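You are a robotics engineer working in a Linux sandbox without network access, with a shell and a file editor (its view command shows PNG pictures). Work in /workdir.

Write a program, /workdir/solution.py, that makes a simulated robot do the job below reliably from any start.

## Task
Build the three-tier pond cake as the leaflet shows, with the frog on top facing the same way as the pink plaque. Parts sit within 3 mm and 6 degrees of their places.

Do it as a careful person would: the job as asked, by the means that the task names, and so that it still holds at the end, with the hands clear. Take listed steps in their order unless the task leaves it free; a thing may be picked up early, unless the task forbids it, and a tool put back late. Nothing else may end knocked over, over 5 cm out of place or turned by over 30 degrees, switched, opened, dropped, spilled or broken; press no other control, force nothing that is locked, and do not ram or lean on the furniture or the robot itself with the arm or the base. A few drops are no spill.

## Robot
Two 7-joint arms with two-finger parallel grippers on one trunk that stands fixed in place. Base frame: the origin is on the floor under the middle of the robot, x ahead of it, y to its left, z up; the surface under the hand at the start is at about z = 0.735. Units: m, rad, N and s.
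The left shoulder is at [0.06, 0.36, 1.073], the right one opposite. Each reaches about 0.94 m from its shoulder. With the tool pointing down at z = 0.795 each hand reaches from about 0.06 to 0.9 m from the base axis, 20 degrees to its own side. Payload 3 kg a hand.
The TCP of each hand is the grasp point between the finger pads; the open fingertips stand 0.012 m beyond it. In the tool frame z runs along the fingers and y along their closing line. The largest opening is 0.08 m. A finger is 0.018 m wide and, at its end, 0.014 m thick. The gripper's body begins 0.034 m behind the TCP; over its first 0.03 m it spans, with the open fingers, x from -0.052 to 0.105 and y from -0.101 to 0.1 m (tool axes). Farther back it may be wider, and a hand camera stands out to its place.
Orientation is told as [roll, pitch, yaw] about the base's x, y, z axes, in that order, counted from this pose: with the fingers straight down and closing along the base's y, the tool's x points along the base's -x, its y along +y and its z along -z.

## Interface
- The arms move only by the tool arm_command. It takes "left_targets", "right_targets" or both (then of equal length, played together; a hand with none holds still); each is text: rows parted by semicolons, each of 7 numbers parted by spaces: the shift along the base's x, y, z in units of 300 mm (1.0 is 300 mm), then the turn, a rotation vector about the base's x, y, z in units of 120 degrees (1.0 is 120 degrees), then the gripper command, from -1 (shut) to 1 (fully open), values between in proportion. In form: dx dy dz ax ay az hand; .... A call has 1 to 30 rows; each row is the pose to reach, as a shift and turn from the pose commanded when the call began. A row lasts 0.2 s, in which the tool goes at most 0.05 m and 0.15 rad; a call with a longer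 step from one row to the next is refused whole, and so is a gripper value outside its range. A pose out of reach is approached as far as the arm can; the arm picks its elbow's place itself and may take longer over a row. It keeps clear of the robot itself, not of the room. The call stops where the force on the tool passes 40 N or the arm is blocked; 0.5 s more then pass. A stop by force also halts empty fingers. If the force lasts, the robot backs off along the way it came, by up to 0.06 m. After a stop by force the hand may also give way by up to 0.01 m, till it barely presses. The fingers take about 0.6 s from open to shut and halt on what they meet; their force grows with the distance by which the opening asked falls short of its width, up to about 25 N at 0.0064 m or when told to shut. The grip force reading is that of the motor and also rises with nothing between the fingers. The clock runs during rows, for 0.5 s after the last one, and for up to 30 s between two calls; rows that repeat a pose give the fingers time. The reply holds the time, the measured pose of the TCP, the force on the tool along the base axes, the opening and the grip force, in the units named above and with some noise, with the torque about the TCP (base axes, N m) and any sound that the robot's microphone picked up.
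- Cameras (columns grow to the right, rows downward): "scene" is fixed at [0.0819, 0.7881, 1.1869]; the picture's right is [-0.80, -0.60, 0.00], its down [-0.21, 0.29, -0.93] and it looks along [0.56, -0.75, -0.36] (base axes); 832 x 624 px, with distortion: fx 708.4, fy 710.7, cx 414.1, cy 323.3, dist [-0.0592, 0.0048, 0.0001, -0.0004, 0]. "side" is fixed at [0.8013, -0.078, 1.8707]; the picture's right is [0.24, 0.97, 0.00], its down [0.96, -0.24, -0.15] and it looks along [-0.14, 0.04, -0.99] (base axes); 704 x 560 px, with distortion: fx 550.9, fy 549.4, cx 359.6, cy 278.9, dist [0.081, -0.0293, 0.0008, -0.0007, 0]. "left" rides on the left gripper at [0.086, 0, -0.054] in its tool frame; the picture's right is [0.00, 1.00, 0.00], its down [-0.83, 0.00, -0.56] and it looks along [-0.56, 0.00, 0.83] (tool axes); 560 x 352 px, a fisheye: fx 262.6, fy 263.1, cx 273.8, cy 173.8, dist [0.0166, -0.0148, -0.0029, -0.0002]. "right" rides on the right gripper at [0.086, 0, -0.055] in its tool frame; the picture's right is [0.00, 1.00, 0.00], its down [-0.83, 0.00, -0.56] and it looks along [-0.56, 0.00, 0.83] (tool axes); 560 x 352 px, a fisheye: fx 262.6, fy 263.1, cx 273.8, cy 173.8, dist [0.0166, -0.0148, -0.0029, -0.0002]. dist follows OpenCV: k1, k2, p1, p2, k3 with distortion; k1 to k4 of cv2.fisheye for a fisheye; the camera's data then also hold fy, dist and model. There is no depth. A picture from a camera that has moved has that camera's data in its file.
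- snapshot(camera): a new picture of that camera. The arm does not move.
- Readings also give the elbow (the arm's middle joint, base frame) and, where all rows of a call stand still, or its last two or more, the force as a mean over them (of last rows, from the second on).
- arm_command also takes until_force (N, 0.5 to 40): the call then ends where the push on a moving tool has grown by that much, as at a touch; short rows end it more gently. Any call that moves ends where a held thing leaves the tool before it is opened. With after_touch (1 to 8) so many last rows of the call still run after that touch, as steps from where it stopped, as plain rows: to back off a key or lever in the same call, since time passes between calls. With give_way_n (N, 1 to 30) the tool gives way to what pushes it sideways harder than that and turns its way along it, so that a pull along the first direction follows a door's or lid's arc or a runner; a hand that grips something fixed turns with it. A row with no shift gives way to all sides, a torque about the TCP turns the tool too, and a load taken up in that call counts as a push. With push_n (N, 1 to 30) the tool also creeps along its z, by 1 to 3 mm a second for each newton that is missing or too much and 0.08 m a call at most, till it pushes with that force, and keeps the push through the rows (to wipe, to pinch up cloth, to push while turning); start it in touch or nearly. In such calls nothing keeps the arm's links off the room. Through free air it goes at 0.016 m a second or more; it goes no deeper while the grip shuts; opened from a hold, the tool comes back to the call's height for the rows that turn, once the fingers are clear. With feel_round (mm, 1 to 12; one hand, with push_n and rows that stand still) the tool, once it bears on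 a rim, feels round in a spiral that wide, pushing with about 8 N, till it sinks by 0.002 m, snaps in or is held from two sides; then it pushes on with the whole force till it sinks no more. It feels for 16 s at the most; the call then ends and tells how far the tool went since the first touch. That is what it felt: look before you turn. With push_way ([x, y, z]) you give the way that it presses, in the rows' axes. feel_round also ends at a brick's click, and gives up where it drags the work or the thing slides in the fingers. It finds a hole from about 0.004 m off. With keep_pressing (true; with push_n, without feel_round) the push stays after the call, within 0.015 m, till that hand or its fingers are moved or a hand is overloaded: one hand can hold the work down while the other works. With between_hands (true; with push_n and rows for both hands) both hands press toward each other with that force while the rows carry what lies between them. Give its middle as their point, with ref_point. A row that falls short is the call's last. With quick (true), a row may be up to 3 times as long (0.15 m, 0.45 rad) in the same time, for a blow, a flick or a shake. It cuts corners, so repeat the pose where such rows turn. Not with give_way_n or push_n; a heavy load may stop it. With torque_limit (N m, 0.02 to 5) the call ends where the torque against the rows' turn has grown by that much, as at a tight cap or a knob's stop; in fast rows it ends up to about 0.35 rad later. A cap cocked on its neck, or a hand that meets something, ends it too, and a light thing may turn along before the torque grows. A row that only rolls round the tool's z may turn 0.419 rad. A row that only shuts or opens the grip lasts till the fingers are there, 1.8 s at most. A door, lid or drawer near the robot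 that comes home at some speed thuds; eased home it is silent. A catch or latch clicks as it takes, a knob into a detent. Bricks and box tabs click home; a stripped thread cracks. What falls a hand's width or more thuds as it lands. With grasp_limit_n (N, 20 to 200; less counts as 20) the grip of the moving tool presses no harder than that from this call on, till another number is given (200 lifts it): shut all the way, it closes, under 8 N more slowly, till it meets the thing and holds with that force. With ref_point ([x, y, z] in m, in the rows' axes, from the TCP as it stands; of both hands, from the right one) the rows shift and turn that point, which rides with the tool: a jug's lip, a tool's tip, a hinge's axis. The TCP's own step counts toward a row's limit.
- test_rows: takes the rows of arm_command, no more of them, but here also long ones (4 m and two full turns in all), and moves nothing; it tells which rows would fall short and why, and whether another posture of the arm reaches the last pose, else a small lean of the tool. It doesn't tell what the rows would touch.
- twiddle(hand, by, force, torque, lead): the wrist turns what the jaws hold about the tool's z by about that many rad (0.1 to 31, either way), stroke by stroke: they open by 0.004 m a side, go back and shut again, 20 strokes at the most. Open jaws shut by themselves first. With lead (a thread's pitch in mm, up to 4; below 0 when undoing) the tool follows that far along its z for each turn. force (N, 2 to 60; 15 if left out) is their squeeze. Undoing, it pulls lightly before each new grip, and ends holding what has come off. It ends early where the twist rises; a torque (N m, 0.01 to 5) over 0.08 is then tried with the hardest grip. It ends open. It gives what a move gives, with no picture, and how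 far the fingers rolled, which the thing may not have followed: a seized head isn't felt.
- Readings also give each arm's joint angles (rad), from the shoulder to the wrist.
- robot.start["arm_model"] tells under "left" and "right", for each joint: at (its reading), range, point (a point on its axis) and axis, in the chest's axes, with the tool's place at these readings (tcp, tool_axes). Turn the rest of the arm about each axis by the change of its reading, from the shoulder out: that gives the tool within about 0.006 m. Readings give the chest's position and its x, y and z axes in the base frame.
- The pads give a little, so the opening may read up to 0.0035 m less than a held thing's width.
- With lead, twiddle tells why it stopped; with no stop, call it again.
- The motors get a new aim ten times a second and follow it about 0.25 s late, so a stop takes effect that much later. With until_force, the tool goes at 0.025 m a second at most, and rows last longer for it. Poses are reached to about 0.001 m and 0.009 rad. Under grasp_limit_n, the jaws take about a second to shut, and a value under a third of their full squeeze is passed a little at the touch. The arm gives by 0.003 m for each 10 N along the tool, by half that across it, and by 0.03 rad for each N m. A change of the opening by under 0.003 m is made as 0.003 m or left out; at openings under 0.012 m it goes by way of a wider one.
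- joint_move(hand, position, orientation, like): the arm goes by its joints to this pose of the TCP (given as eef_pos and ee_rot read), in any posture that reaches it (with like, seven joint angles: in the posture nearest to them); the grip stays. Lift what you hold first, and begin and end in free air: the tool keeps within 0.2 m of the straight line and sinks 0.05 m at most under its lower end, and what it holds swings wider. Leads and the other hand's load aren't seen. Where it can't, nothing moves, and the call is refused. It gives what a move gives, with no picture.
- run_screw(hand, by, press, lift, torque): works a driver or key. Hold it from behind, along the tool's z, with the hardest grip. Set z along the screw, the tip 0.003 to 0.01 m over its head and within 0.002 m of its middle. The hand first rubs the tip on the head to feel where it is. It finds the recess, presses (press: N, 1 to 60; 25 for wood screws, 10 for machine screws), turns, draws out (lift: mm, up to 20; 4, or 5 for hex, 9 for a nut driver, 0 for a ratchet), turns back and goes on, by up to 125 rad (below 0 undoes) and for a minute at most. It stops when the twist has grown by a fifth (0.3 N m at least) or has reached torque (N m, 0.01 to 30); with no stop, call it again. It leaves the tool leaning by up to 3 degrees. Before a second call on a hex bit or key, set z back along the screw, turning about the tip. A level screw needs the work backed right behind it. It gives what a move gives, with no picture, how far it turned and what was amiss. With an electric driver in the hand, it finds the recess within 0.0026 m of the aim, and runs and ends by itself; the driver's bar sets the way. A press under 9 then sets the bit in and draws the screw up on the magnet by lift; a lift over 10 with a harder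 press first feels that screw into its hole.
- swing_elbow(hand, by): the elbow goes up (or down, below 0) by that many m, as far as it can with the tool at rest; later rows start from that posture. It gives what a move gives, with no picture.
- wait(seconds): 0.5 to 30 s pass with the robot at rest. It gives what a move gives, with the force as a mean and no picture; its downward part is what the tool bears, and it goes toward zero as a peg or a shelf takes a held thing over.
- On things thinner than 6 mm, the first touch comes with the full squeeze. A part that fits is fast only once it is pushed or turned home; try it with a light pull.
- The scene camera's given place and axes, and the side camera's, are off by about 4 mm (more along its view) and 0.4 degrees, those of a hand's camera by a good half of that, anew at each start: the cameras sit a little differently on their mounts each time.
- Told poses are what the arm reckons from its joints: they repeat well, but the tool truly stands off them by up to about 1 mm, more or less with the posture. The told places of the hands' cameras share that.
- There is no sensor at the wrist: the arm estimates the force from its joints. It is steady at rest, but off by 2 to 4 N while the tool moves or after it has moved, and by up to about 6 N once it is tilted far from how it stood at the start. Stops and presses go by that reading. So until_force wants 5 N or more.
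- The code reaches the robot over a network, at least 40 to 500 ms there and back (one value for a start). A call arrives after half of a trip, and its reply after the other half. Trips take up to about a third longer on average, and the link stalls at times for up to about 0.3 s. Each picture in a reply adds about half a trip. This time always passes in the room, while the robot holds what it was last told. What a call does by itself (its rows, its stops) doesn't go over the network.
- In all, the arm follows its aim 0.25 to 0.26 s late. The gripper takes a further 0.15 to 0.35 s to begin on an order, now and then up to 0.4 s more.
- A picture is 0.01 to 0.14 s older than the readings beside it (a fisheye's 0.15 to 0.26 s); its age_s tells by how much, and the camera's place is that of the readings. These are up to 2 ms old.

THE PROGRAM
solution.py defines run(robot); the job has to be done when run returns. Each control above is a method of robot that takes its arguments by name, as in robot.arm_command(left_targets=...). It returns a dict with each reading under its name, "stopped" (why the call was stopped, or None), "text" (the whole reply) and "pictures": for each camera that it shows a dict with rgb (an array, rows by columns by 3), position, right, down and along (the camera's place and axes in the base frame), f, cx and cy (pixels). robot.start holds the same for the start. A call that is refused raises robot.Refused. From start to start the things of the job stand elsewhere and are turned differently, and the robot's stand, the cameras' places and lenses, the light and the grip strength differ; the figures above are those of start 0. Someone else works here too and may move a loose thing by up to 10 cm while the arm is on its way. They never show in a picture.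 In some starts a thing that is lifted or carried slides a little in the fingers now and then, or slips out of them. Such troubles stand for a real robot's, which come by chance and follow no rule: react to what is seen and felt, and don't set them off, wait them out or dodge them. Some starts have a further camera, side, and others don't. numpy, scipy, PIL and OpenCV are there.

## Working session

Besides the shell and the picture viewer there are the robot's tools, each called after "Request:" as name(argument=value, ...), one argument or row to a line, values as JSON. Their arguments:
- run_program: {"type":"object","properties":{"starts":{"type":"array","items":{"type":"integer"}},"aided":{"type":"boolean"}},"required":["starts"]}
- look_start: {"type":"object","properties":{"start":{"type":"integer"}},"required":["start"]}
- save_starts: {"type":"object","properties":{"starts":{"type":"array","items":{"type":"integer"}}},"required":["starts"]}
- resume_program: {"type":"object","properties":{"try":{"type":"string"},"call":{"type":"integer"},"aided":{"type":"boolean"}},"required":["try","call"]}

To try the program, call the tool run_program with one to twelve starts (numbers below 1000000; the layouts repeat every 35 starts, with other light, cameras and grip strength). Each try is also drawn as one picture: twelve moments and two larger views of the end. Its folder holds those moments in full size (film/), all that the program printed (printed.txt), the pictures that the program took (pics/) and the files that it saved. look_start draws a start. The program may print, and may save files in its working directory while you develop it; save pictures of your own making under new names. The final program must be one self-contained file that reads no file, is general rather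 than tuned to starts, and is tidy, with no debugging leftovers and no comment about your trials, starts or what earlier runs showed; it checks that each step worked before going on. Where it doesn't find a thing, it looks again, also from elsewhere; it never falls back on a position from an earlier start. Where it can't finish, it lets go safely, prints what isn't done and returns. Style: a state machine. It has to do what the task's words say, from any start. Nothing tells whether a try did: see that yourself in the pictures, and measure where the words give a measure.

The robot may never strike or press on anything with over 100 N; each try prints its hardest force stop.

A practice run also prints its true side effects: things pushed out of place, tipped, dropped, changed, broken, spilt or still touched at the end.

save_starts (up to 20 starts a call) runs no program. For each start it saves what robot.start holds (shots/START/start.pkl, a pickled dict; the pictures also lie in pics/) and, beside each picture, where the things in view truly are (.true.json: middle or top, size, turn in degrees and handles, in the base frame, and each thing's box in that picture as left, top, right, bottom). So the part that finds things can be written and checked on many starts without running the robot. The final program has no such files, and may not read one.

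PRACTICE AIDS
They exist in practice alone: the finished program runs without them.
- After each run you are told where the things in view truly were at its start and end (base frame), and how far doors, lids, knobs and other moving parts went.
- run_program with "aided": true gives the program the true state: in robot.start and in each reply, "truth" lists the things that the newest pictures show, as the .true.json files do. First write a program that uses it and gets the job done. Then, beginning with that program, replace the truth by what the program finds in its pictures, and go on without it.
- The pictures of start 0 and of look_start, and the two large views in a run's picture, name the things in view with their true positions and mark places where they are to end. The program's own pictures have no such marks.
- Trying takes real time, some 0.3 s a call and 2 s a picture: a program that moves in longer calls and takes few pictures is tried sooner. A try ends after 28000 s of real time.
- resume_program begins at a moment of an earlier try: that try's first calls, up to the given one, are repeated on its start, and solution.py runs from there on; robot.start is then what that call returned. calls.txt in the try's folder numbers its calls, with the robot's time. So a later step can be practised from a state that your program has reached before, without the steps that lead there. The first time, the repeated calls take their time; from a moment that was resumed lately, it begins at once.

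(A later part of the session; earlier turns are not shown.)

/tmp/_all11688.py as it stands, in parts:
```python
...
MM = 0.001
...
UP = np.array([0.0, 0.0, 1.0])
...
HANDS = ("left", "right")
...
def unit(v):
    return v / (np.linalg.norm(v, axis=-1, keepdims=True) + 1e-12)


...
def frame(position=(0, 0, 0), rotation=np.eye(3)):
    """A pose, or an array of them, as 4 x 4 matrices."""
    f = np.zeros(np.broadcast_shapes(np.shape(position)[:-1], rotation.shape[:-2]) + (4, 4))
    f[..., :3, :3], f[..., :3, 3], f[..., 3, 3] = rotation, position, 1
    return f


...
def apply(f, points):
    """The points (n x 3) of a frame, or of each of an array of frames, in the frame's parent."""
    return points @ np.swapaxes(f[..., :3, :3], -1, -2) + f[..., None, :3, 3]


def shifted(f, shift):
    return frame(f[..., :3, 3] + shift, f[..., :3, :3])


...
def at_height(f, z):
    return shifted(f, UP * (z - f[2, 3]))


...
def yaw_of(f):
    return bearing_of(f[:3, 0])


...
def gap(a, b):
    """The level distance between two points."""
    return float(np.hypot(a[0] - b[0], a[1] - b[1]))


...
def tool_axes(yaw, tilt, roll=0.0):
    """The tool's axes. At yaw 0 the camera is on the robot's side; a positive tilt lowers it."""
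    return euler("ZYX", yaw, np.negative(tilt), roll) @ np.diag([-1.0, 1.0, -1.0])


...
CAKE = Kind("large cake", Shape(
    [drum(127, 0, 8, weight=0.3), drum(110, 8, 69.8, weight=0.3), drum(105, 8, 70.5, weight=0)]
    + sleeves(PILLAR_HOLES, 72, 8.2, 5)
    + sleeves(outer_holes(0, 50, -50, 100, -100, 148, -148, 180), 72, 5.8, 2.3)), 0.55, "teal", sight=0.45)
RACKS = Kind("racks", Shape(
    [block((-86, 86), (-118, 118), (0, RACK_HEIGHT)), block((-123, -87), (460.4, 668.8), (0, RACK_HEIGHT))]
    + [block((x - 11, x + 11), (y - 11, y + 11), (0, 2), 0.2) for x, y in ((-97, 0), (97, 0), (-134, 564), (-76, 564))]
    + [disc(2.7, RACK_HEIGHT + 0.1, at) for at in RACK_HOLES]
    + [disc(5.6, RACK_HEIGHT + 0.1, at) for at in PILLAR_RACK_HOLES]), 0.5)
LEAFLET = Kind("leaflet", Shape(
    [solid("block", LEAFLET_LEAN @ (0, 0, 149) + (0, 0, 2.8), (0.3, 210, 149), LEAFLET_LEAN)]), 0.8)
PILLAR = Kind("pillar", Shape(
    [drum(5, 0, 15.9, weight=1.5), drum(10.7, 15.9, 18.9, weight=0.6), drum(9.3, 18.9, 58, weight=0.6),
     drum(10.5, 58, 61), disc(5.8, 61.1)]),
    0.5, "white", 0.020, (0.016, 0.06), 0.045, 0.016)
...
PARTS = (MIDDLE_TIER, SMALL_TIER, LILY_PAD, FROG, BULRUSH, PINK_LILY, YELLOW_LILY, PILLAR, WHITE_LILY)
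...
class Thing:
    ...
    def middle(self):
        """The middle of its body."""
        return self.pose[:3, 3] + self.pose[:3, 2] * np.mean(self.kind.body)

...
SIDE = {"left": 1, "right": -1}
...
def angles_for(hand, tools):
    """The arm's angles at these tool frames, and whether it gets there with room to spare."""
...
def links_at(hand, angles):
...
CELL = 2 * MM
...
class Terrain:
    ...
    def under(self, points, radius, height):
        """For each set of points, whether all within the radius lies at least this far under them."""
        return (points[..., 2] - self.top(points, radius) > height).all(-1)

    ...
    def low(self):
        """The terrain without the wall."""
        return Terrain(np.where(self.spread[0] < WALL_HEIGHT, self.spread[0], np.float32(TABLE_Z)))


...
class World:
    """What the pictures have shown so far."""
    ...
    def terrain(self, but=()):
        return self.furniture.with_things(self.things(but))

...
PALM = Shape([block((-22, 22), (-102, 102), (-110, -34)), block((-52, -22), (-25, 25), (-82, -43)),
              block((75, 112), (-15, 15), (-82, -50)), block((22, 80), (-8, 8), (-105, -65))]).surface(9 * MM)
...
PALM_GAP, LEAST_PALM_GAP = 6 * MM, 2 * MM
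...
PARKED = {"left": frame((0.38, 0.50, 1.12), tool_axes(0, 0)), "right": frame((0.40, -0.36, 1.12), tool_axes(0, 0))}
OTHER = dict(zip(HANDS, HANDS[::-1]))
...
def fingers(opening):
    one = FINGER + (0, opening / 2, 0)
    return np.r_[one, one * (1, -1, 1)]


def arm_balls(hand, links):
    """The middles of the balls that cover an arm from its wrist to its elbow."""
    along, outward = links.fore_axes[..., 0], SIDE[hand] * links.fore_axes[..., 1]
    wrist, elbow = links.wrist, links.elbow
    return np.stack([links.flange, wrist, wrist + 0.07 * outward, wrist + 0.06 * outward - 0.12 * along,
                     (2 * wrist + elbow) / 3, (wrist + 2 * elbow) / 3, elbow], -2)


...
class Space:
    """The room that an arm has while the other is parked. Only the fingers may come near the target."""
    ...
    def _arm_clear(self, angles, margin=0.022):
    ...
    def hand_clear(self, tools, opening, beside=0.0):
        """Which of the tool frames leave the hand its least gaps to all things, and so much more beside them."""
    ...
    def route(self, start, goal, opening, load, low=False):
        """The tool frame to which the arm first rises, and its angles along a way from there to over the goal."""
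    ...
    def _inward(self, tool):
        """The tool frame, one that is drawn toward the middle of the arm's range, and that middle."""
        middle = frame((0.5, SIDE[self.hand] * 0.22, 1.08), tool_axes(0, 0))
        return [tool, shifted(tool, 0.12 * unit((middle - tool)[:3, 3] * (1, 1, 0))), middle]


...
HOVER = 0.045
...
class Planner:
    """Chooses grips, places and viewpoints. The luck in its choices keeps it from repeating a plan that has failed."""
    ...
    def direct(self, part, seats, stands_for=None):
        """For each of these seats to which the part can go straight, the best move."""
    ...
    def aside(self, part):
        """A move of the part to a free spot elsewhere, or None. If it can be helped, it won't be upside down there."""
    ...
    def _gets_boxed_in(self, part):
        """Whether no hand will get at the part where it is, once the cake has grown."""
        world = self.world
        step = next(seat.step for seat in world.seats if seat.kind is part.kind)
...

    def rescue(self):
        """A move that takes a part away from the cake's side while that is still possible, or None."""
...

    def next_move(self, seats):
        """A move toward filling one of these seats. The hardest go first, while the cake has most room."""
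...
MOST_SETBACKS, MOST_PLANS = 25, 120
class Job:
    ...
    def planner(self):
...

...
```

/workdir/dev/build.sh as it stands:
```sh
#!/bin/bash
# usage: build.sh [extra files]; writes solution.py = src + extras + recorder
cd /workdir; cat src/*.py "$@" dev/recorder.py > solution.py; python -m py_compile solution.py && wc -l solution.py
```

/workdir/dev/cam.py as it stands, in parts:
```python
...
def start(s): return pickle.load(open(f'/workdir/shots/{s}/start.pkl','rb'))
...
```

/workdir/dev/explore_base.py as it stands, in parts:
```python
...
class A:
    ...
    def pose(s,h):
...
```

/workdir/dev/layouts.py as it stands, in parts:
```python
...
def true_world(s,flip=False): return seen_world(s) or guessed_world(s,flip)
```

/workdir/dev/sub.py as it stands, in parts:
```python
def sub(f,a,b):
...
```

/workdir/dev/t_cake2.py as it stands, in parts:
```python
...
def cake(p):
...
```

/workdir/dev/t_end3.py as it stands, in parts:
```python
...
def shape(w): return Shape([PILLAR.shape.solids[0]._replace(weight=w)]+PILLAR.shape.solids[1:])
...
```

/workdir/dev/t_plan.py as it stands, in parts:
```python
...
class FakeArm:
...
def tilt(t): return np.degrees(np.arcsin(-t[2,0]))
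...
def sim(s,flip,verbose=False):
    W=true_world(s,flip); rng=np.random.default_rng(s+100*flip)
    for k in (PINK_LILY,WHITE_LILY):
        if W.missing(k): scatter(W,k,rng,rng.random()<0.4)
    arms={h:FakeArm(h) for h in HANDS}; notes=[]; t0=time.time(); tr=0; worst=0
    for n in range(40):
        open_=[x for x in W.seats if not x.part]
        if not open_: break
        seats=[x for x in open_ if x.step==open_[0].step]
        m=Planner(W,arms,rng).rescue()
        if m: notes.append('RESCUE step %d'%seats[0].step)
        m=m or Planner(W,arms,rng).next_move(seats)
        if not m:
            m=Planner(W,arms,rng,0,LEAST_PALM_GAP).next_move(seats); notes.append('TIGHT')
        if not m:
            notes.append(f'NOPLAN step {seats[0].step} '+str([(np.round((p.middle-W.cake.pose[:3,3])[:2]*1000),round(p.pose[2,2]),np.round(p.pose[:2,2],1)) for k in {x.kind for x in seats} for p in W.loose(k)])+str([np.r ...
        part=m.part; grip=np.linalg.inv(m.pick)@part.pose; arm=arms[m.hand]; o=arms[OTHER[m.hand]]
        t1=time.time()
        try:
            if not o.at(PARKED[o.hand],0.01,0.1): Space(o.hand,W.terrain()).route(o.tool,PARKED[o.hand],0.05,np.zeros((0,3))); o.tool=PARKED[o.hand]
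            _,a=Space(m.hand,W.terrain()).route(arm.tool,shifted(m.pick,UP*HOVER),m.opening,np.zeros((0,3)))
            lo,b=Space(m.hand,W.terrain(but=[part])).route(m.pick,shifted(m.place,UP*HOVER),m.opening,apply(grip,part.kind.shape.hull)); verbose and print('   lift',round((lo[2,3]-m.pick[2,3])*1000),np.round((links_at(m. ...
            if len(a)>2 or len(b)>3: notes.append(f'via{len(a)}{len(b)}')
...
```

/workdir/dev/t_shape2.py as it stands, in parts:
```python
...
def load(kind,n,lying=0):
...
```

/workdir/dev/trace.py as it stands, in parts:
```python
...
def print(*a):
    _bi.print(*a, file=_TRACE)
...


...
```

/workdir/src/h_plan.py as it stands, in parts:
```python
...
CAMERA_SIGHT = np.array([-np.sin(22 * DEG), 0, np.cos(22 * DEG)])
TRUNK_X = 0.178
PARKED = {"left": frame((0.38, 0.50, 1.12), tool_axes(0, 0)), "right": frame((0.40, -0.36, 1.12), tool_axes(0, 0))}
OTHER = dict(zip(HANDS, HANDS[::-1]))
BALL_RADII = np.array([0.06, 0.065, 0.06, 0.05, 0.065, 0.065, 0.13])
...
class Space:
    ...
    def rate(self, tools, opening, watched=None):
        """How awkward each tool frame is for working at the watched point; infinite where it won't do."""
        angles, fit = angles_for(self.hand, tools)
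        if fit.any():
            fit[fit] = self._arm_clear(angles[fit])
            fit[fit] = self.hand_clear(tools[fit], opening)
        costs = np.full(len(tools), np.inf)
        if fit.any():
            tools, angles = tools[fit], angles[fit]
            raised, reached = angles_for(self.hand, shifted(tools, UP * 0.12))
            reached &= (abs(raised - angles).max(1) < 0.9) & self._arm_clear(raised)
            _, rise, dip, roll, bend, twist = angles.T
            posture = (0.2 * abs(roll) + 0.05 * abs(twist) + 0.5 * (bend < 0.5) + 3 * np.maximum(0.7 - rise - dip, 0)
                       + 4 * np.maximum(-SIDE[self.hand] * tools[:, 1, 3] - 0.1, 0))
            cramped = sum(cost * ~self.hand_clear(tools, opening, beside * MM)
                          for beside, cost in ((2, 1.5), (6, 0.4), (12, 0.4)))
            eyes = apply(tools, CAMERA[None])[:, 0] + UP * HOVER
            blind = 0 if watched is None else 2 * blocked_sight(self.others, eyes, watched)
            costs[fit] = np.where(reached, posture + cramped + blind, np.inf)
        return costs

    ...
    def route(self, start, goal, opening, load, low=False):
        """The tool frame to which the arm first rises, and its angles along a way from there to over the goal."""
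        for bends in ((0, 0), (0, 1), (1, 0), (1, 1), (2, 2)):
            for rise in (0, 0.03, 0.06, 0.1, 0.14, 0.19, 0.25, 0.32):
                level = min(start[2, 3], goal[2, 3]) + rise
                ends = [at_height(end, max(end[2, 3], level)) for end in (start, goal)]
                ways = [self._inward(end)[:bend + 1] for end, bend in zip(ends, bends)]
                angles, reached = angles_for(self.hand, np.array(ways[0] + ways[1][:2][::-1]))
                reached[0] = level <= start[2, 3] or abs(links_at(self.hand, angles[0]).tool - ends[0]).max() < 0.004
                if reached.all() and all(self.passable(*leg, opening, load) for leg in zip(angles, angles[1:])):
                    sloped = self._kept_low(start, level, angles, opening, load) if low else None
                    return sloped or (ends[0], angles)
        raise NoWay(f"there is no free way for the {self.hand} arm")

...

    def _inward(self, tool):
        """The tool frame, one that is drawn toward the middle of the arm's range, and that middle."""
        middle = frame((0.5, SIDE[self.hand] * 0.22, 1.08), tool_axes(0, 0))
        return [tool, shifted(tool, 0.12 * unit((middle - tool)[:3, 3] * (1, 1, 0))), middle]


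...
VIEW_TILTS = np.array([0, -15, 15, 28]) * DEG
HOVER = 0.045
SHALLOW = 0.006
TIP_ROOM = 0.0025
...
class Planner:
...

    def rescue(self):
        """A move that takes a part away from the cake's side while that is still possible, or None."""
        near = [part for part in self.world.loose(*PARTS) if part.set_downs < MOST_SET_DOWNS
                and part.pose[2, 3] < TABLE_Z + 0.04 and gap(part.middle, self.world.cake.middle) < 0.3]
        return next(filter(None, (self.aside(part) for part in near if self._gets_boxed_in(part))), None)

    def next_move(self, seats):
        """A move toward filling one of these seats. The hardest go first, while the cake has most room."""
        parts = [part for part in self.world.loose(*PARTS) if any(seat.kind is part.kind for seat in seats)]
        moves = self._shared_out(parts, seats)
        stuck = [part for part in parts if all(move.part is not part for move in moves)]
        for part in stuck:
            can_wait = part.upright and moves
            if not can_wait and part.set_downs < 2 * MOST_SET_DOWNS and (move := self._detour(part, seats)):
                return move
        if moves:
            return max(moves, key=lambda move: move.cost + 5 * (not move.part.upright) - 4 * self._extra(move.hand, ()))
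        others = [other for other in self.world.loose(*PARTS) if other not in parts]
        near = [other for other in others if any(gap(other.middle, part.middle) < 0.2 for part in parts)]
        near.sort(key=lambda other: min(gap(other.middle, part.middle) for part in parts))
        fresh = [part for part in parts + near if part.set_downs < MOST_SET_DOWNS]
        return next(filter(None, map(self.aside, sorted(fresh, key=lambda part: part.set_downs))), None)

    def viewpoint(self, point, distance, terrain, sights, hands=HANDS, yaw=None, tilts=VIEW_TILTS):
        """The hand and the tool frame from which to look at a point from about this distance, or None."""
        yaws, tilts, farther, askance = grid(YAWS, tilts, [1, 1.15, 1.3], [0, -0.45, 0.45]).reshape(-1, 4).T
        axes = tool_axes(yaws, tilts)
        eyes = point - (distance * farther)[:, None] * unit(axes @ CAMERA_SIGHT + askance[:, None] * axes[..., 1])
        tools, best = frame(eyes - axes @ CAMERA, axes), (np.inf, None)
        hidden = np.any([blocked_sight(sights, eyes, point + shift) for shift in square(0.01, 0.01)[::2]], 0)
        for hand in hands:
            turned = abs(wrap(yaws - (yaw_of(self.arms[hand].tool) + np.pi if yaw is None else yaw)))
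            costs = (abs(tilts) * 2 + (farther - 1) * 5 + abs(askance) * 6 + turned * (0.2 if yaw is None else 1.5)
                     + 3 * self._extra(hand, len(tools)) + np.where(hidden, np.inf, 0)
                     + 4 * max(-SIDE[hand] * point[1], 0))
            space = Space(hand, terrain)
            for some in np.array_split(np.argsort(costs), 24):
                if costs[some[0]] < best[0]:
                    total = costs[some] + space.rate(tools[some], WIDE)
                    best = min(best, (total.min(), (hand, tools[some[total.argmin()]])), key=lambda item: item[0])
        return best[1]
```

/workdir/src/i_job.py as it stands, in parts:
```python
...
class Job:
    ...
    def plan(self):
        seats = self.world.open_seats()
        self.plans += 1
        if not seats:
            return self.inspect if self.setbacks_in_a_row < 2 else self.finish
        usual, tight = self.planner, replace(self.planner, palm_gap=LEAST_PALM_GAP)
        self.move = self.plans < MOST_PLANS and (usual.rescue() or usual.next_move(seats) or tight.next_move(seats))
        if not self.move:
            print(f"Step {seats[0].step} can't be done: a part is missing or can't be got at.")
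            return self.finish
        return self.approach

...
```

```bash
cd /workdir/dev; export OPENBLAS_NUM_THREADS=1; cat > t_tmp2.py <<'EOF'
from t_plan import *
W=true_world(30); p=[p for p in W.parts if p.kind is PILLAR and abs(p.middle[0]-0.878)<0.01][0]
arms={h:FakeArm(h) for h in HANDS}; rng=np.random.default_rng(0)
print(W.cake.pose[:3,3], p.middle, gap(W.cake.middle,p.middle))
for g in (6,4,3,2,1,0):
    P=Planner(W,arms,rng,0,g*MM)
    t0=time.time(); m=P.aside(p)
    print(g, m and (m.hand,round(tilt(m.pick)),np.round(m.pick[:3,3]*1000),m.cost,np.round(m.place[:3,3]*1000)), round(time.time()-t0,1), P._gets_boxed_in(p))
    d=P.direct(p,[s for s in W.seats if s.kind is PILLAR]); print('   direct',[(m.hand,round(tilt(m.pick)),round(m.cost,1)) for m in d.values()])
EOF
python t_tmp2.py; sed -n 1,140p ../src/g_world.py
```

```text
[0.68430309 0.02124521 0.73500134] [0.87842446 0.01760542 0.773     ] 0.19415548836111665
6 None 0.4 True
   direct []
4 ('left', -36, array([875.,  18., 792.]), np.float64(6.970499796884237), array([761., 397., 792.])) 0.2 True
   direct [('left', -36, np.float64(6.5)), ('left', -36, np.float64(6.6)), ('left', -36, np.float64(6.5)), ('left', -36, np.float64(6.5))]
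3 ('left', -36, array([875.,  18., 792.]), np.float64(6.970499796884237), array([761., 397., 792.])) 0.2 True
   direct [('left', -36, np.float64(6.5)), ('left', -36, np.float64(6.6)), ('left', -36, np.float64(6.5)), ('left', -36, np.float64(6.5))]
2 ('left', -36, array([875.,  18., 792.]), np.float64(5.470499796884237), array([761., 397., 792.])) 0.2 True
   direct [('left', -36, np.float64(5.0)), ('left', -36, np.float64(5.1)), ('left', -36, np.float64(5.0)), ('left', -36, np.float64(5.0))]
1 ('left', -36, array([875.,  18., 792.]), np.float64(5.470499796884237), array([761., 397., 792.])) 0.2 True
   direct [('left', -36, np.float64(5.0)), ('left', -36, np.float64(5.1)), ('left', -36, np.float64(5.0)), ('left', -36, np.float64(5.0))]
0 ('left', -36, array([875.,  19., 792.]), np.float64(5.238901568895369), array([761., 397., 792.])) 0.2 True
   direct [('left', -36, np.float64(4.8)), ('left', -36, np.float64(4.8)), ('left', -36, np.float64(4.8)), ('left', -36, np.float64(4.7))]


# ---------------------------------------------------------------- what stands where

CELL = 2 * MM
MAP_CORNER, MAP_SIZE = np.array([0.1, -0.8]), (560, 800)

# The table's top and the furniture round it, as seen from the racks, which are screwed to the table.
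TABLE_X, TABLE_Y = (-0.235, 0.335), (-0.28, 0.77)
WALL_HEIGHT, SHELF_HEIGHT, TROLLEY_HEIGHT = 3.0, 0.29, 0.1
SEATED_SHIFT, SEATED_TURN = 2.8 * MM, 4 * DEG


class Terrain:
    """How high things stand over each spot."""

    def __init__(self, heights, things=()):
        self.spread = {0: heights.copy()}
        for thing in things:
            points = apply(thing.pose, thing.kind.shape.skin)
            np.maximum.at(self.spread[0], self._cells(points), points[:, 2].astype(np.float32))

    @staticmethod
    def _cells(points):
        return tuple(np.clip(((points[..., k] - MAP_CORNER[k]) / CELL).astype(int), 0, MAP_SIZE[k] - 1) for k in (0, 1))

    def with_things(self, things):
        return Terrain(self.spread[0], things)

    def top(self, points, radius=CELL):
        """The greatest height within the radius of each point."""
        steps = int(np.ceil(radius / CELL))
        if steps not in self.spread:
            squares = int(np.ceil(steps * 0.41))
            wider = cv2.dilate(self.spread[0], None, iterations=squares)
            self.spread[steps] = cv2.dilate(wider, cv2.getStructuringElement(cv2.MORPH_CROSS, (3, 3)),
                                            iterations=steps - squares)
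        return self.spread[steps][self._cells(points)]

    def under(self, points, radius, height):
        """For each set of points, whether all within the radius lies at least this far under them."""
        return (points[..., 2] - self.top(points, radius) > height).all(-1)

    @cached_property
    def low(self):
        """The terrain without the wall."""
        return Terrain(np.where(self.spread[0] < WALL_HEIGHT, self.spread[0], np.float32(TABLE_Z)))


def map_points(stride=1):
    x, y = ((np.arange(0, size, stride) + 0.5) * CELL + corner for size, corner in zip(MAP_SIZE, MAP_CORNER))
    return grid(x, y, [TABLE_Z])[:, :, 0]


def peaks(heat, points, apart, least):
    """The points at the heat's peaks, the highest first."""
    heat = heat.copy()
    while heat.max() > least:
        point = points.reshape(-1, 3)[heat.argmax()]
        heat[np.linalg.norm(points[..., :2] - point[:2], axis=-1) < apart] = 0
        yield point


def resting_freedoms(thing, spread=3 * MM):
    """How a thing at rest may differ from its pose."""
    if thing.propped:
        return slides([spread] * 3) + pivots([4 * DEG] * 3, thing.middle)
    turns = [pivot(axis, thing.middle, 8 * DEG) for axis in (UP, thing.pose[:3, 2])[:1 + thing.lying]]
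    return slides([spread, spread, 0.02 * MM]) + turns


def spins(kind, step):
    """Turns of a part about its axis, to either side, that cover all its looks."""
    count = max(round(kind.repeat / step), 1)
    return (np.arange(count) - count // 2) * kind.repeat / count


def resting_poses(kind, point, leans=None):
    """For each lean of a part (if none are given: on a level surface), its poses with its middle over this point."""
    middle = np.mean(kind.body)
    rims = [(0, 0)] + [(kind.width / 2, end) for end in kind.body] + [(kind.footprint, kind.pin)] * (not kind.topples)
    for lean in leans or ((0, 90, 180) if kind.topples else (0,)):
        height = max(radius * np.sin(lean * DEG) + (middle - z) * np.cos(lean * DEG) for radius, z in rims)
        yaws = np.arange(0, 360, 15) if lean % 180 else [0]
        turns = spins(kind, (15 if len(yaws) == 1 else 45 if kind.keyed else 90) * DEG)
        axes = [euler("ZYZ", yaw * DEG, lean * DEG, spin) for yaw in yaws for spin in turns]
        yield [frame(point + UP * height - a[:, 2] * middle, a) for a in axes]


def propped_poses(views, kind, point):
    """The likeliest poses near this point for a part that leans on something."""
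    leans = [lean for lean in range(15, 180 if kind.topples else 120, 15) if lean != 90]
    poses, reach = [pose for way in resting_poses(kind, point, leans) for pose in way], 0.012 + 0.8 * kind.footprint
    for _, pose in search(views, kind.shape, poses, square(reach, reach / 14), 3.0)[:10]:
        for step, blur in ((5, 2.0), (2, 1.2)):
            middle, ticks = Thing(kind, pose).middle, np.arange(-3, 4) * step * reach / 150
            tips = square(2 * step * DEG, step * DEG, pose[:3, :2].T)
            tipped = [frame(middle, turn(tip)) @ frame(-middle) @ pose for tip in tips]
            pose = search(views, kind.shape, tipped, grid(ticks, ticks, ticks).reshape(-1, 3), blur)[0][1]
        yield pose


def at_rest(part):
    """The part as it comes to rest on the table when it is let go just over it."""
    poses = [pose for way in resting_poses(part.kind, np.r_[part.middle[:2], TABLE_Z]) for pose in way]
    return Thing(part.kind, max(poses, key=lambda pose: (pose[:3, :3] * part.pose[:3, :3]).sum(0) @ (1, 1, 50)))


def alike(part, other, shift, angle):
    """Whether two poses of a part agree as far as gripping and seating it goes."""
    columns = [0, 2] if part.kind.keyed else [2]
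    return (np.linalg.norm(part.middle - other.middle) < shift
            and (part.pose[:3, columns] * other.pose[:3, columns]).sum(0).min() > np.cos(angle))


def best_spin(views, kind, pose, shifts):
    """The pose turned about its own axis, and shifted, to where it fits best."""
    for turns in [spins(kind, 5 * DEG), np.arange(-4, 5) * DEG] if kind.keyed else [spins(kind, 9 * DEG)]:
        pose = search(views, kind.shape, spun(pose, turns), shifts, 1.0, not kind.keyed)[0][1]
    return pose


def best_bearing(views, part, shifts):
    """A lying part's pose, swung and shifted to where it fits best. Only its pin tells a pillar's ends apart."""
    ends = [part.pose, part.pose @ frame(UP * sum(part.kind.body), euler("X", np.pi))][:1 + (part.kind is PILLAR)]
    poses = [standing(*part.middle, swing * DEG) @ frame(-part.middle) @ end
             for end in ends for swing in (0, -3, 3, -6, 6)]
    return fullest(views, part.kind.shape, poses, shifts, 1.0)


def in_sight(view, points, cover):
    seen = view.shows(points)
    for thing in cover:
        seen &= ~thing.hides(view.eye, points)
    return seen


def colour_share(view, part, cover):
    """How much of what the view shows of a part has its colour; where it is dazzlingly bright, that can't be told."""
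    points = apply(part.pose, part.kind.shape.hull)
```

```bash
cd /workdir; export OPENBLAS_NUM_THREADS=1; grep -n "rescue\|next_move\|Planner" dev/trace.py dev/drops.py dev/recorder.py; PYTHONPATH=dev python - <<'EOF'
from sub import *
sub(H,'''    def rescue(self):''','''    def _rescue(self):''')
sub(H,'''    def next_move(self, seats):
        """A move toward filling''','''    def _progress(self, seats):
        """A move toward filling''')
sub(H,'''    def viewpoint(self, point''','''    def next_move(self, seats):
        """The move to make next, or None. The palm comes closer than usual to things only where it has to."""
        tight = replace(self, palm_gap=LEAST_PALM_GAP)
        return self._rescue() or tight._rescue() or self._progress(seats) or tight._progress(seats)

    def viewpoint(self, point''')
sub(J,'''        usual, tight = self.planner, replace(self.planner, palm_gap=LEAST_PALM_GAP)
        self.move = self.plans < MOST_PLANS and (usual.rescue() or usual.next_move(seats) or tight.next_move(seats))
''','''        self.move = self.plans < MOST_PLANS and self.planner.next_move(seats)
''')
sub('dev/t_plan.py','''        m=Planner(W,arms,rng).rescue()
        if m: notes.append('RESCUE step %d'%seats[0].step)
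        m=m or Planner(W,arms,rng).next_move(seats)
        if not m:
            m=Planner(W,arms,rng,0,LEAST_PALM_GAP).next_move(seats); notes.append('TIGHT')
''','''        m=Planner(W,arms,rng).next_move(seats)
''')
EOF
cat dev/sub.py; cd dev; python t_plan.py 0 30 34 4; cat trace.py
```

```text
def sub(f,a,b):
    s=open(f).read(); assert s.count(a)==1,(f,a,s.count(a)); open(f,'w').write(s.replace(a,b))
A,B,C,D,E,F,G,H,J=['/workdir/src/'+n+'.py' for n in 'a_base b_view c_shape d_fit e_parts f_arm g_world h_plan i_job'.split()]
30 0 23 moves 27s (routes 2) white lily ax-0 l t-6/-0 c7.2 TABLE; pillar ax1 l t-36/-36 c5.5 TABLE; white lily ax0 r t-0/-0 c1.7 TABLE; white lily ax0 r t-24/66 c0.9
34 0 20 moves 26s (routes 2) yellow lily ax1 r t-45/-45 c4.9; NOROUTE white lily
4 0 20 moves 21s (routes 2) 


# ---- development only: prints what the states measure
_T0 = [0]
_now = lambda job: next((l[2]["t"] for l in reversed(job.robot.log) if "t" in l[2]), 0)
import time as _tm
import builtins as _bi
_TRACE = open("trace.txt", "w", buffering=1)
_LAST = [""]


def print(*a):
    _bi.print(*a, file=_TRACE)
    if str(a[0])[:1] == "[":
        _LAST[0] = str(a[0]).split()[0][1:]
    elif str(a[0])[:1] != " ":
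        _bi.print(_LAST[0], *a)


def _fmt(pose):
    return f"{np.round(pose[:3, 3] * 1000, 1).tolist()} ax {np.round(pose[:3, 2], 2).tolist()} yaw {yaw_of(pose) / DEG:.0f}"


def _wrap_state(name):
    inner = getattr(Job, name)

    def state(self):
        self.robot.tag = (name, self.move and self.move.part.kind.name)
        extra = ""
        if name == "approach":
            m = self.move
            extra = (f"{m.part.kind.name} {m.hand} cost {m.cost:.1f} {_fmt(m.part.pose)} tilt {np.degrees(np.arcsin(-m.pick[2, 0])):.0f}"
                     f"/{np.degrees(np.arcsin(-m.place[2, 0])):.0f} -> {m.seat and np.round(m.seat.place[:2, 3] * 1000).tolist()}")
        print(f"[{len(self.robot.log) - 1} t{_now(self):.0f} cpu{_tm.process_time():.0f}] {name} {extra}")
        try:
            return inner(self)
        finally:
            if name == "insert" and self.grip is not None:
                print(f"    left {((self.arm.tool @ self.grip)[2, 3] - self.world.seat_pose(self.move.seat)[2, 3]) * 1000:.1f} pecks {self.pecks}")
            if name == "grasp":
                print(f"    opening {self.arm.opening * 1000:.1f}")
            if name in ("survey", "calibrate") and self.world:
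                import pickle
                pickle.dump(([(t.kind.name, t.pose) for t in self.world.things()], {h: a.camera for h, a in self.arms.items()}), open(f"world_{len(self.robot.log)}.pkl", "wb"))
    state.__name__ = name
    setattr(Job, name, state)


for _n in "orient calibrate survey plan approach grasp carry align insert put_down release verify recover relocate replan inspect finish".split():
    _wrap_state(_n)
_CALL = [None]


def _spy(owner, name, text):
    inner = getattr(owner, name) if owner else globals()[name]

    def spy(*a, **k):
        before = text(None, *a, **k)
        r = inner(*a, **k)
        print("   ", name, text((r, before), *a, **k))
        return r
    setattr(owner, name, spy) if owner else globals().__setitem__(name, spy)


def _d(a, b, kind):
    A, B = Thing(kind, a), Thing(kind, b)
    return f"d {np.round((A.middle - B.middle) * 1000, 1).tolist()} foot {np.round((a - b)[:3, 3] * 1000, 1).tolist()} lean {np.degrees(np.arccos(np.clip(a[:3, 2] @ b[:3, 2], -1, 1))):.1f} spin {yaw_of(np.linalg.inv(b) @ a) / DEG:.0f}"


_spy(World, "confirm", lambda r, w, v, part, reach: r and f"{part.kind.name} q {r[0].quality:.2f} shown {r[0].shown:.2f} {_d(r[0].pose, part.pose, part.kind)}")
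_spy(World, "identify", lambda r, w, v, kind, spot, but=(), propped=False: r and f"{'P ' * propped}{kind.name} at {np.round(spot * 1000).tolist()} from {np.linalg.norm(v[0].eye - spot) * 1000:.0f} v{[x.number for x in v]} q {r[0].quality:.2f} " + (_fmt(r[0].pose) if r[0].pose is not None else ""))
_spy(World, "refit", lambda r, w, v, c, strictness=0: c.pose if r is None else f"{c.kind.name} {r[0]} {_d(c.pose, r[1], c.kind)} q %.2f shown %.2f" % judge([v], c.kind.shape, c.pose, w.things(but=[c]))[1:])
_spy(None, "find_in_hand", lambda r, v, part, firm, cover: r and f"q {r[0].quality:.2f} shown {r[0].shown:.2f} {_d(r[0].pose, part.pose, part.kind)}")
_spy(None, "find_fixture", lambda r, views, kind, *a: r and f"{kind.name} " + (f"{_fmt(r[0].pose)} q {judge(views, kind.shape, r[0].pose, blur=2.0).quality:.2f}" if r[0] else "None"))
_spy(None, "calibrate", lambda r, views, *a: r and f"{_fmt(r[0][0])} q {[round(float(judge([v], CAKE.shape, r[0][0]).quality), 2) for v in views]}")
_spy(World, "find_cake_again", lambda r, w, views: r and f"{r[0]} {_fmt(w.cake.pose)}")
_lacks = World.lacks


def _told_lacks(self, view, thing):
    r = _lacks(self, view, thing)
    if r:
        print(f"    lacks {thing.kind.name} {_fmt(thing.pose)} v{view.number}")
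    return r


World.lacks = _told_lacks
_look = Arm.look


def _numbered_look(self):
    view = _look(self)
    view.number = len(self.robot.log) - 1
    job = _JOB[0]
    self.robot.log[-1][2]["state"] = dict(camera=self.camera, things=job.world and [(t.kind.name, t.pose.copy()) for t in job.world.things()],
                                          grip=job.grip, firm=job.firm, seat=job.move and job.move.seat and job.world.seat_pose(job.move.seat),
                                          part=job.move and job.world and job.move.part in job.world.things() and job.world.things().index(job.move.part))
    return view


Arm.look = _numbered_look
_JOB = [None]
_init = Job.__init__


def _job_init(self, robot):
    _JOB[0] = self
    _init(self, robot)


Job.__init__ = _job_init
```

```bash
cd /workdir/dev; export OPENBLAS_NUM_THREADS=1; cat > t_tmp2.py <<'EOF'
from t_plan import *
T,i,hand,pick,place,opening,tool,otool=pickle.load(open('/tmp/noroute.pkl','rb'))
K={k.name:k for k in PARTS+(CAKE,RACKS,LEAFLET)}
T=[Thing(K[n],p) for n,p in T]; W=World(*T[:3]); W.parts=T[3:]; part=T[i]
def show(t): return np.round(t[:3,3]*1000), round(np.degrees(yaw_of(t))), round(tilt(t)), np.round(angles_for(hand,t)[0],2), angles_for(hand,t)[1]
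print(hand,opening,'cake',W.cake.pose[:3,3]); print('tool',show(tool)); print('pick',show(pick)); print('place',show(place)); print(np.round(otool[:3,3],2))
grip=np.linalg.inv(pick)@part.pose
def tr(name,sp,*a):
    try: sp.route(*a); print(name,'ok')
    except NoWay: print(name,'NOWAY')
tr('other',Space(OTHER[hand],W.terrain()),otool,PARKED[OTHER[hand]],0.05,np.zeros((0,3)))
tr('a',Space(hand,W.terrain()),tool,shifted(pick,UP*HOVER),opening,np.zeros((0,3)))
tr('b',Space(hand,W.terrain(but=[part])),pick,shifted(place,UP*HOVER),opening,apply(grip,part.kind.shape.hull))
sp=Space(hand,W.terrain())
for nm,t in (('pick',pick),('place',place),('tool',tool)):
  for r in (0,0.045,0.1,0.14,0.19,0.25,0.32):
    for k,u in enumerate(sp._inward(shifted(t,UP*r))[:2]):
        a,f=angles_for(hand,u[None]); print(nm,r,k,f[0],sp._arm_clear(a,0.01)[0],sp.hand_clear(u[None],opening,-CELL)[0],np.round(a[0],2),np.round(arm_balls(hand,links_at(hand,a))[0,:3,0]*1000))
EOF
python t_tmp2.py
```

```text
left 0.034 cake [ 0.53488101 -0.03029274  0.73500486]
tool (array([535., -30., 967.]), 150, 0, array([-0.69,  1.  ,  0.46, -0.  ,  0.9 ,  0.16]), np.True_)
pick (array([ 368., -143.,  770.]), -179, -12, array([-0.99,  0.66,  0.82, -0.29,  0.67,  0.78]), np.True_)
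place (array([535., -73., 917.]), 109, -12, array([-0.76,  0.76,  0.43,  0.11,  1.12, -0.42]), np.True_)
[ 0.4  -0.36  1.12]
other ok
a NOWAY
b NOWAY
pick 0 0 True True True [-0.99  0.66  0.82 -0.29  0.67  0.78] [411. 348. 395.]
pick 0 1 True True False [-0.82  0.78  0.93 -0.28  0.59  0.6 ] [452. 379. 416.]
pick 0.045 0 True True True [-0.99  0.75  0.75 -0.26  0.74  0.81] [411. 350. 398.]
pick 0.045 1 True True False [-0.81  0.89  0.85 -0.25  0.67  0.63] [452. 381. 420.]
pick 0.1 0 True True True [-0.98  0.86  0.65 -0.24  0.84  0.84] [411. 351. 401.]
pick 0.1 1 True True True [-0.81  1.01  0.73 -0.22  0.78  0.66] [452. 383. 423.]
pick 0.14 0 True True True [-0.98  0.93  0.57 -0.22  0.92  0.86] [411. 353. 403.]
pick 0.14 1 True True True [-0.8   1.09  0.64 -0.2   0.87  0.69] [452. 384. 426.]
pick 0.19 0 True False True [-0.98  1.01  0.46 -0.21  1.02  0.88] [411. 354. 406.]
pick 0.19 1 True True True [-0.8   1.17  0.53 -0.18  0.98  0.71] [452. 385. 428.]
pick 0.25 0 True False True [-0.97  1.08  0.33 -0.19  1.15  0.91] [411. 356. 409.]
pick 0.25 1 True True True [-0.79  1.26  0.38 -0.17  1.12  0.73] [452. 386. 431.]
pick 0.32 0 True False True [-0.97  1.14  0.17 -0.18  1.31  0.94] [411. 358. 412.]
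pick 0.32 1 True True True [-0.79  1.32  0.21 -0.16  1.29  0.76] [452. 388. 434.]
place 0 0 True True True [-0.76  0.76  0.43  0.11  1.12 -0.42] [549. 489. 541.]
place 0 1 True True True [-0.63  1.    0.57  0.15  0.96 -0.52] [535. 469. 516.]
place 0.045 0 True True True [-0.77  0.82  0.34  0.1   1.21 -0.43] [549. 489. 540.]
place 0.045 1 True True True [-0.63  1.07  0.48  0.14  1.06 -0.53] [535. 468. 514.]
place 0.1 0 True True True [-0.77  0.87  0.22  0.1   1.33 -0.44] [549. 488. 538.]
place 0.1 1 True True True [-0.63  1.14  0.35  0.13  1.19 -0.55] [535. 468. 513.]
place 0.14 0 True True True [-0.77  0.89  0.13  0.1   1.42 -0.45] [549. 488. 538.]
place 0.14 1 True True True [-0.64  1.17  0.26  0.12  1.28 -0.56] [535. 467. 511.]
place 0.19 0 True True True [-0.77  0.91  0.01  0.09  1.54 -0.46] [549. 487. 536.]
place 0.19 1 True True True [-0.64  1.21  0.14  0.12  1.4  -0.57] [535. 466. 510.]
place 0.25 0 True True True [-0.77  0.89 -0.15  0.09  1.7  -0.47] [549. 486. 535.]
place 0.25 1 True True True [-0.64  1.22 -0.01  0.12  1.55 -0.59] [535. 465. 508.]
place 0.32 0 True True True [-0.77  0.78 -0.4   0.1   1.94 -0.49] [549. 485. 533.]
place 0.32 1 True True True [-0.64  1.19 -0.2   0.12  1.73 -0.6 ] [535. 464. 506.]
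tool 0 0 True True True [-0.69  1.    0.46 -0.    0.9   0.16] [535. 467. 511.]
tool 0 1 True True True [-0.53  1.23  0.55 -0.    0.81  0.01] [518. 443. 478.]
tool 0.045 0 True True True [-0.69  1.06  0.36 -0.    1.    0.16] [535. 467. 511.]
tool 0.045 1 True True True [-0.53  1.29  0.44 -0.    0.92  0.01] [518. 443. 478.]
tool 0.1 0 True True True [-0.69  1.11  0.24 -0.    1.12  0.16] [535. 467. 511.]
tool 0.1 1 True True True [-0.53  1.35  0.31 -0.    1.05  0.01] [518. 443. 478.]
tool 0.14 0 True True True [-0.69  1.14  0.14 -0.    1.22  0.16] [535. 467. 511.]
tool 0.14 1 True True True [-0.53  1.39  0.21 -0.    1.15  0.01] [518. 443. 478.]
tool 0.19 0 True True True [-0.69  1.15  0.02 -0.    1.34  0.16] [535. 467. 511.]
tool 0.19 1 True True True [-0.53  1.41  0.08 -0.    1.28  0.01] [518. 443. 478.]
tool 0.25 0 True True True [-0.69  1.14 -0.14 -0.    1.5   0.16] [535. 467. 511.]
tool 0.25 1 True True True [-0.53  1.41 -0.07 -0.    1.43  0.01] [518. 443. 478.]
tool 0.32 0 True True True [-0.69  1.07 -0.35  0.    1.71  0.16] [535. 467. 511.]
tool 0.32 1 True True True [-0.53  1.37 -0.26  0.    1.62  0.01] [518. 443. 478.]
```

```bash
cd /workdir; export OPENBLAS_NUM_THREADS=1; PYTHONPATH=dev python - <<'EOF'
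from sub import *
sub(H,'''        for bends in ((0, 0), (0, 1), (1, 0), (1, 1), (2, 2)):
''','''        for most, bends in itertools.product((np.inf, HEADROOM), ((0, 0), (0, 1), (1, 0), (1, 1), (2, 2))):
''')
sub(H,'''                ends = [at_height(end, max(end[2, 3], level)) for end in (start, goal)]
                ways = [self._inward(end)[:bend + 1] for end, bend in zip(ends, bends)]
                angles, reached = angles_for(self.hand, np.array(ways[0] + ways[1][:2][::-1]))
                reached[0] = level <= start[2, 3] or abs(links_at(self.hand, angles[0]).tool - ends[0]).max() < 0.004
''','''                out, back = (self._way_out(end, level, most)[:bend + 1] for end, bend in zip((start, goal), bends))
                angles, reached = angles_for(self.hand, np.array(out + back[:2][::-1]))
                reached[0] = level <= start[2, 3] or abs(links_at(self.hand, angles[0]).tool - out[0]).max() < 0.004
''')
sub(H,'''sloped or (ends[0], angles)''','''sloped or (out[0], angles)''')
sub(H,'''    def _inward(self, tool):
        """The tool frame, one that is drawn toward the middle of the arm's range, and that middle."""
        middle = frame((0.5, SIDE[self.hand] * 0.22, 1.08), tool_axes(0, 0))
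        return [tool, shifted(tool, 0.12 * unit((middle - tool)[:3, 3] * (1, 1, 0))), middle]
''','''    def _way_out(self, tool, level, most):
        """Tool frames: up to the level, by so much at most; toward the middle of the arm's range; and that middle."""
        middle = frame((0.5, SIDE[self.hand] * 0.22, 1.08), tool_axes(0, 0))
        rise, inward = max(level - tool[2, 3], 0), 0.12 * unit((middle - tool)[:3, 3] * (1, 1, 0))
        return [shifted(tool, UP * min(rise, most)), shifted(tool, UP * rise + inward), middle]
''')
sub(H,'''shifted(tools, UP * 0.12))''','''shifted(tools, UP * HEADROOM))''')
sub(H,'''TRUNK_X = 0.178
''','''TRUNK_X = 0.178
HEADROOM = 0.12          # how far a hand must be able to rise from where it works
''')
EOF
cd dev; (python t_plan.py 0 $(seq 0 2 34) > /tmp/p0.txt &  python t_plan.py 0 $(seq 1 2 33) > /tmp/p1.txt; wait); cat /tmp/p0.txt /tmp/p1.txt | sort -n | cut -c1-200
```

```text
0 0 20 moves 23s (routes 2) 
1 0 20 moves 22s (routes 2) 
2 0 21 moves 25s (routes 2) pink lily ax0 r t-0/-13 c1.1 TABLE; pink lily ax0 r t-36/54 c1.3
3 0 21 moves 26s (routes 2) pink lily ax1 l t-36/-36 c4.2 TABLE
4 0 20 moves 20s (routes 2) 
5 0 20 moves 26s (routes 2) pillar ax-0 l t-44/46 c1.7; via33
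6 0 22 moves 32s (routes 3) white lily ax0 r t-0/-0 c1.0 TABLE; white lily ax-0 r t-36/-36 c3.0 TABLE; white lily ax0 r t-24/66 c0.8; white lily ax0 l t-36/54 c1.5; small tier ax1 l t-36/-36 c3.0
7 0 20 moves 26s (routes 3) pillar ax1 l t-36/-36 c4.3; middle tier ax1 l t36/36 c2.6
8 0 21 moves 29s (routes 2) white lily ax-0 r t-24/-11 c1.1 TABLE; white lily ax0 r t-24/66 c1.1
9 0 22 moves 22s (routes 3) pink lily ax0 r t-12/-25 c7.9 TABLE; pink lily ax0 l t-36/-36 c3.4 TABLE; pink lily ax0 l t-24/66 c0.9
10 0 21 moves 30s (routes 2) pink lily ax-1 r t-50/27 c4.7 TABLE; pink lily ax0 r t-36/54 c1.3
11 0 20 moves 25s (routes 2) 
12 0 20 moves 28s (routes 2) white lily ax-0 r t-36/54 c1.5; white lily ax1 r t-0/-0 c2.5; via33
13 0 20 moves 24s (routes 2) 
14 0 22 moves 34s (routes 3) yellow lily ax0 r t22/9 c3.0 TABLE; pink lily ax-0 l t-36/54 c2.1; yellow lily ax0 l t22/-68 c1.5; white lily ax0 r t12/12 c3.0 TABLE; white lily ax0 r t-24/66 c0.8
15 0 21 moves 35s (routes 3) yellow lily ax0 r t-12/-12 c1.1 TABLE; yellow lily ax0 r t-36/54 c1.2; small tier ax1 l t29/29 c3.3
16 0 21 moves 23s (routes 3) white lily ax0 r t12/12 c2.6 TABLE; white lily ax0 l t-24/66 c1.1
17 0 20 moves 28s (routes 3) small tier ax1 l t-50/-50 c4.5
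18 0 21 moves 31s (routes 3) pillar ax-0 l t-24/-11 c2.3 TABLE; pillar ax0 r t-36/54 c1.3
19 0 20 moves 30s (routes 2) yellow lily ax1 r t-44/-44 c3.2
20 0 20 moves 27s (routes 2) 
21 0 20 moves 31s (routes 2) 
22 0 22 moves 32s (routes 3) white lily ax-0 r t-9/-9 c3.8 TABLE; white lily ax0 r t-24/-24 c1.7 TABLE; white lily ax0 r t-24/66 c1.0
23 0 20 moves 25s (routes 2) 
24 0 20 moves 33s (routes 2) 
25 0 20 moves 31s (routes 2) 
26 0 23 moves 34s (routes 3) pillar ax-0 l t-12/-12 c1.2 TABLE; pillar ax0 l t-24/66 c1.9; white lily ax-1 r t-45/-45 c5.5 TABLE; white lily ax-1 r t29/-48 c2.2 TABLE; white lily ax0 r t-24/66 c0.9; w
27 0 22 moves 29s (routes 3) pillar ax-0 l t-44/46 c1.6; pink lily ax-1 r t-24/-24 c4.4 TABLE; pink lily ax-1 l t-50/27 c2.7 TABLE; pink lily ax0 r t22/-68 c2.3
28 0 21 moves 31s (routes 2) white lily ax0 r t-0/0 c2.0 TABLE; white lily ax0 r t-24/66 c0.9
29 0 22 moves 29s (routes 2) white lily ax-0 l t-15/-15 c4.8 TABLE; white lily ax0 l t-0/-0 c1.1 TABLE; white lily ax0 l t-24/66 c0.8
30 0 23 moves 35s (routes 3) white lily ax-0 l t-6/-0 c7.2 TABLE; pillar ax1 l t-36/-36 c5.5 TABLE; white lily ax0 r t-0/-0 c1.7 TABLE; white lily ax0 r t-24/66 c0.9
31 0 20 moves 24s (routes 2) 
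32 0 20 moves 28s (routes 2) 
33 0 23 moves 31s (routes 3) lily pad ax1 l t-24/-24 c2.2 TABLE; pillar ax-0 l t-0/0 c1.8 TABLE; pillar ax0 l t29/-61 c1.6; pillar ax1 l t-36/-36 c3.9; pink lily ax-0 r t-12/-12 c2.7 TABLE; pink lily 
34 0 20 moves 30s (routes 2) yellow lily ax1 r t-45/-45 c4.9; NOROUTE white lily
```

```bash
cd /workdir/dev; export OPENBLAS_NUM_THREADS=1; cat > t_tmp2.py <<'EOF'
from t_plan import *
T,i,hand,pick,place,opening,tool,otool=pickle.load(open('/tmp/noroute.pkl','rb'))
K={k.name:k for k in PARTS+(CAKE,RACKS,LEAFLET)}
T=[Thing(K[n],p) for n,p in T]; W=World(*T[:3]); W.parts=T[3:]; part=T[i]
def show(t): return np.round(t[:3,3]*1000), round(np.degrees(yaw_of(t))), round(tilt(t)), np.round(angles_for(hand,t)[0],2), angles_for(hand,t)[1]
print(hand,opening,'cake',W.cake.pose[:3,3]); print('tool',show(tool)); print('pick',show(pick)); print('place',show(place)); print(np.round(otool[:3,3],2))
grip=np.linalg.inv(pick)@part.pose
def tr(name,sp,*a):
    try: sp.route(*a); print(name,'ok')
    except NoWay: print(name,'NOWAY')
tr('a',Space(hand,W.terrain()),tool,shifted(pick,UP*HOVER),opening,np.zeros((0,3)))
tr('b',Space(hand,W.terrain(but=[part])),pick,shifted(place,UP*HOVER),opening,apply(grip,part.kind.shape.hull))
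sp=Space(hand,W.terrain(but=[part]))
for level in (0.87,0.91,0.96,1.02):
  o=sp._way_out(pick,level,HEADROOM); b=sp._way_out(shifted(place,UP*HOVER),level,HEADROOM)
  A=angles_for(hand,np.array([o[0],o[1],b[0]]))[0]
  for a0,a1 in zip(A,A[1:]):
    a=np.linspace(a0,a1,12); t=links_at(hand,a).tool
    print(level,sp._arm_clear(a,0.01)*1, sp.hand_clear(t,opening,-CELL)*1, sp.terrain.low.under(apply(t,np.r_[apply(grip,part.kind.shape.hull),fingers(opening),PALM]),0.018,0.015)*1)
EOF
python t_tmp2.py
```

```text
left 0.034 cake [ 0.53488101 -0.03029274  0.73500486]
tool (array([535., -30., 967.]), 150, 0, array([-0.69,  1.  ,  0.46, -0.  ,  0.9 ,  0.16]), np.True_)
pick (array([ 368., -143.,  770.]), -179, -12, array([-0.99,  0.66,  0.82, -0.29,  0.67,  0.78]), np.True_)
place (array([535., -73., 917.]), 109, -12, array([-0.76,  0.76,  0.43,  0.11,  1.12, -0.42]), np.True_)
[ 0.4  -0.36  1.12]
a NOWAY
b ok
0.87 [1 1 1 1 1 1 1 1 1 1 1 1] [1 1 1 1 1 1 1 1 1 1 1 1] [1 1 1 1 1 1 1 0 0 0 0 0]
0.87 [1 1 1 1 1 1 1 1 1 1 1 1] [1 1 1 1 0 0 0 1 1 1 1 1] [0 0 1 0 0 0 0 0 0 0 0 1]
0.91 [1 1 1 1 1 1 1 1 1 1 1 1] [1 1 1 1 1 1 1 1 1 1 1 1] [1 1 1 1 1 1 1 1 1 1 1 1]
0.91 [1 1 1 1 1 1 1 1 1 1 1 1] [1 1 1 1 1 1 1 1 1 1 1 1] [1 1 1 0 0 0 0 0 0 0 0 1]
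0.96 [1 1 1 1 1 1 1 1 1 1 1 1] [1 1 1 1 1 1 1 1 1 1 1 1] [1 1 1 1 1 1 1 1 1 1 1 1]
0.96 [1 1 1 1 1 1 1 1 1 1 1 1] [1 1 1 1 1 1 1 1 1 1 1 1] [1 1 1 1 1 1 1 0 0 0 0 1]
1.02 [1 1 1 1 1 1 1 1 1 1 1 1] [1 1 1 1 1 1 1 1 1 1 1 1] [1 1 1 1 1 1 1 1 1 1 1 1]
1.02 [1 1 1 1 1 1 1 1 1 1 1 1] [1 1 1 1 1 1 1 1 1 1 1 1] [1 1 1 1 1 1 1 1 1 1 1 1]
```

```bash
cd /workdir; export OPENBLAS_NUM_THREADS=1; PYTHONPATH=dev python - <<'EOF'
from sub import *
sub(H,'''        for most, bends in itertools.product((np.inf, HEADROOM), ((0, 0), (0, 1), (1, 0), (1, 1), (2, 2))):
''','''        for most, bends in itertools.product((np.inf, HEADROOM - HOVER), ((0, 0), (0, 1), (1, 0), (1, 1), (2, 2))):
''')
sub(H,'''HOVER = 0.045
''','')
sub(H,'''HEADROOM = 0.12          # how far a hand must be able to rise from where it works
''','''HOVER = 0.045            # how far over its work a hand stops to look
HEADROOM = 0.12          # how far a hand must be able to rise from its work
''')
EOF
cd dev; python t_plan.py 0 34 12 5; cd ..; awk 'length>120' src/*.py; dev/build.sh dev/trace.py
```

```text
34 0 20 moves 28s (routes 2) yellow lily ax1 r t-45/-45 c4.9
12 0 20 moves 28s (routes 2) white lily ax-0 r t-36/54 c1.5; white lily ax1 r t-0/-0 c2.5; via33
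5 0 20 moves 29s (routes 2) pillar ax-0 l t-44/46 c1.7; via33
2332 solution.py
```

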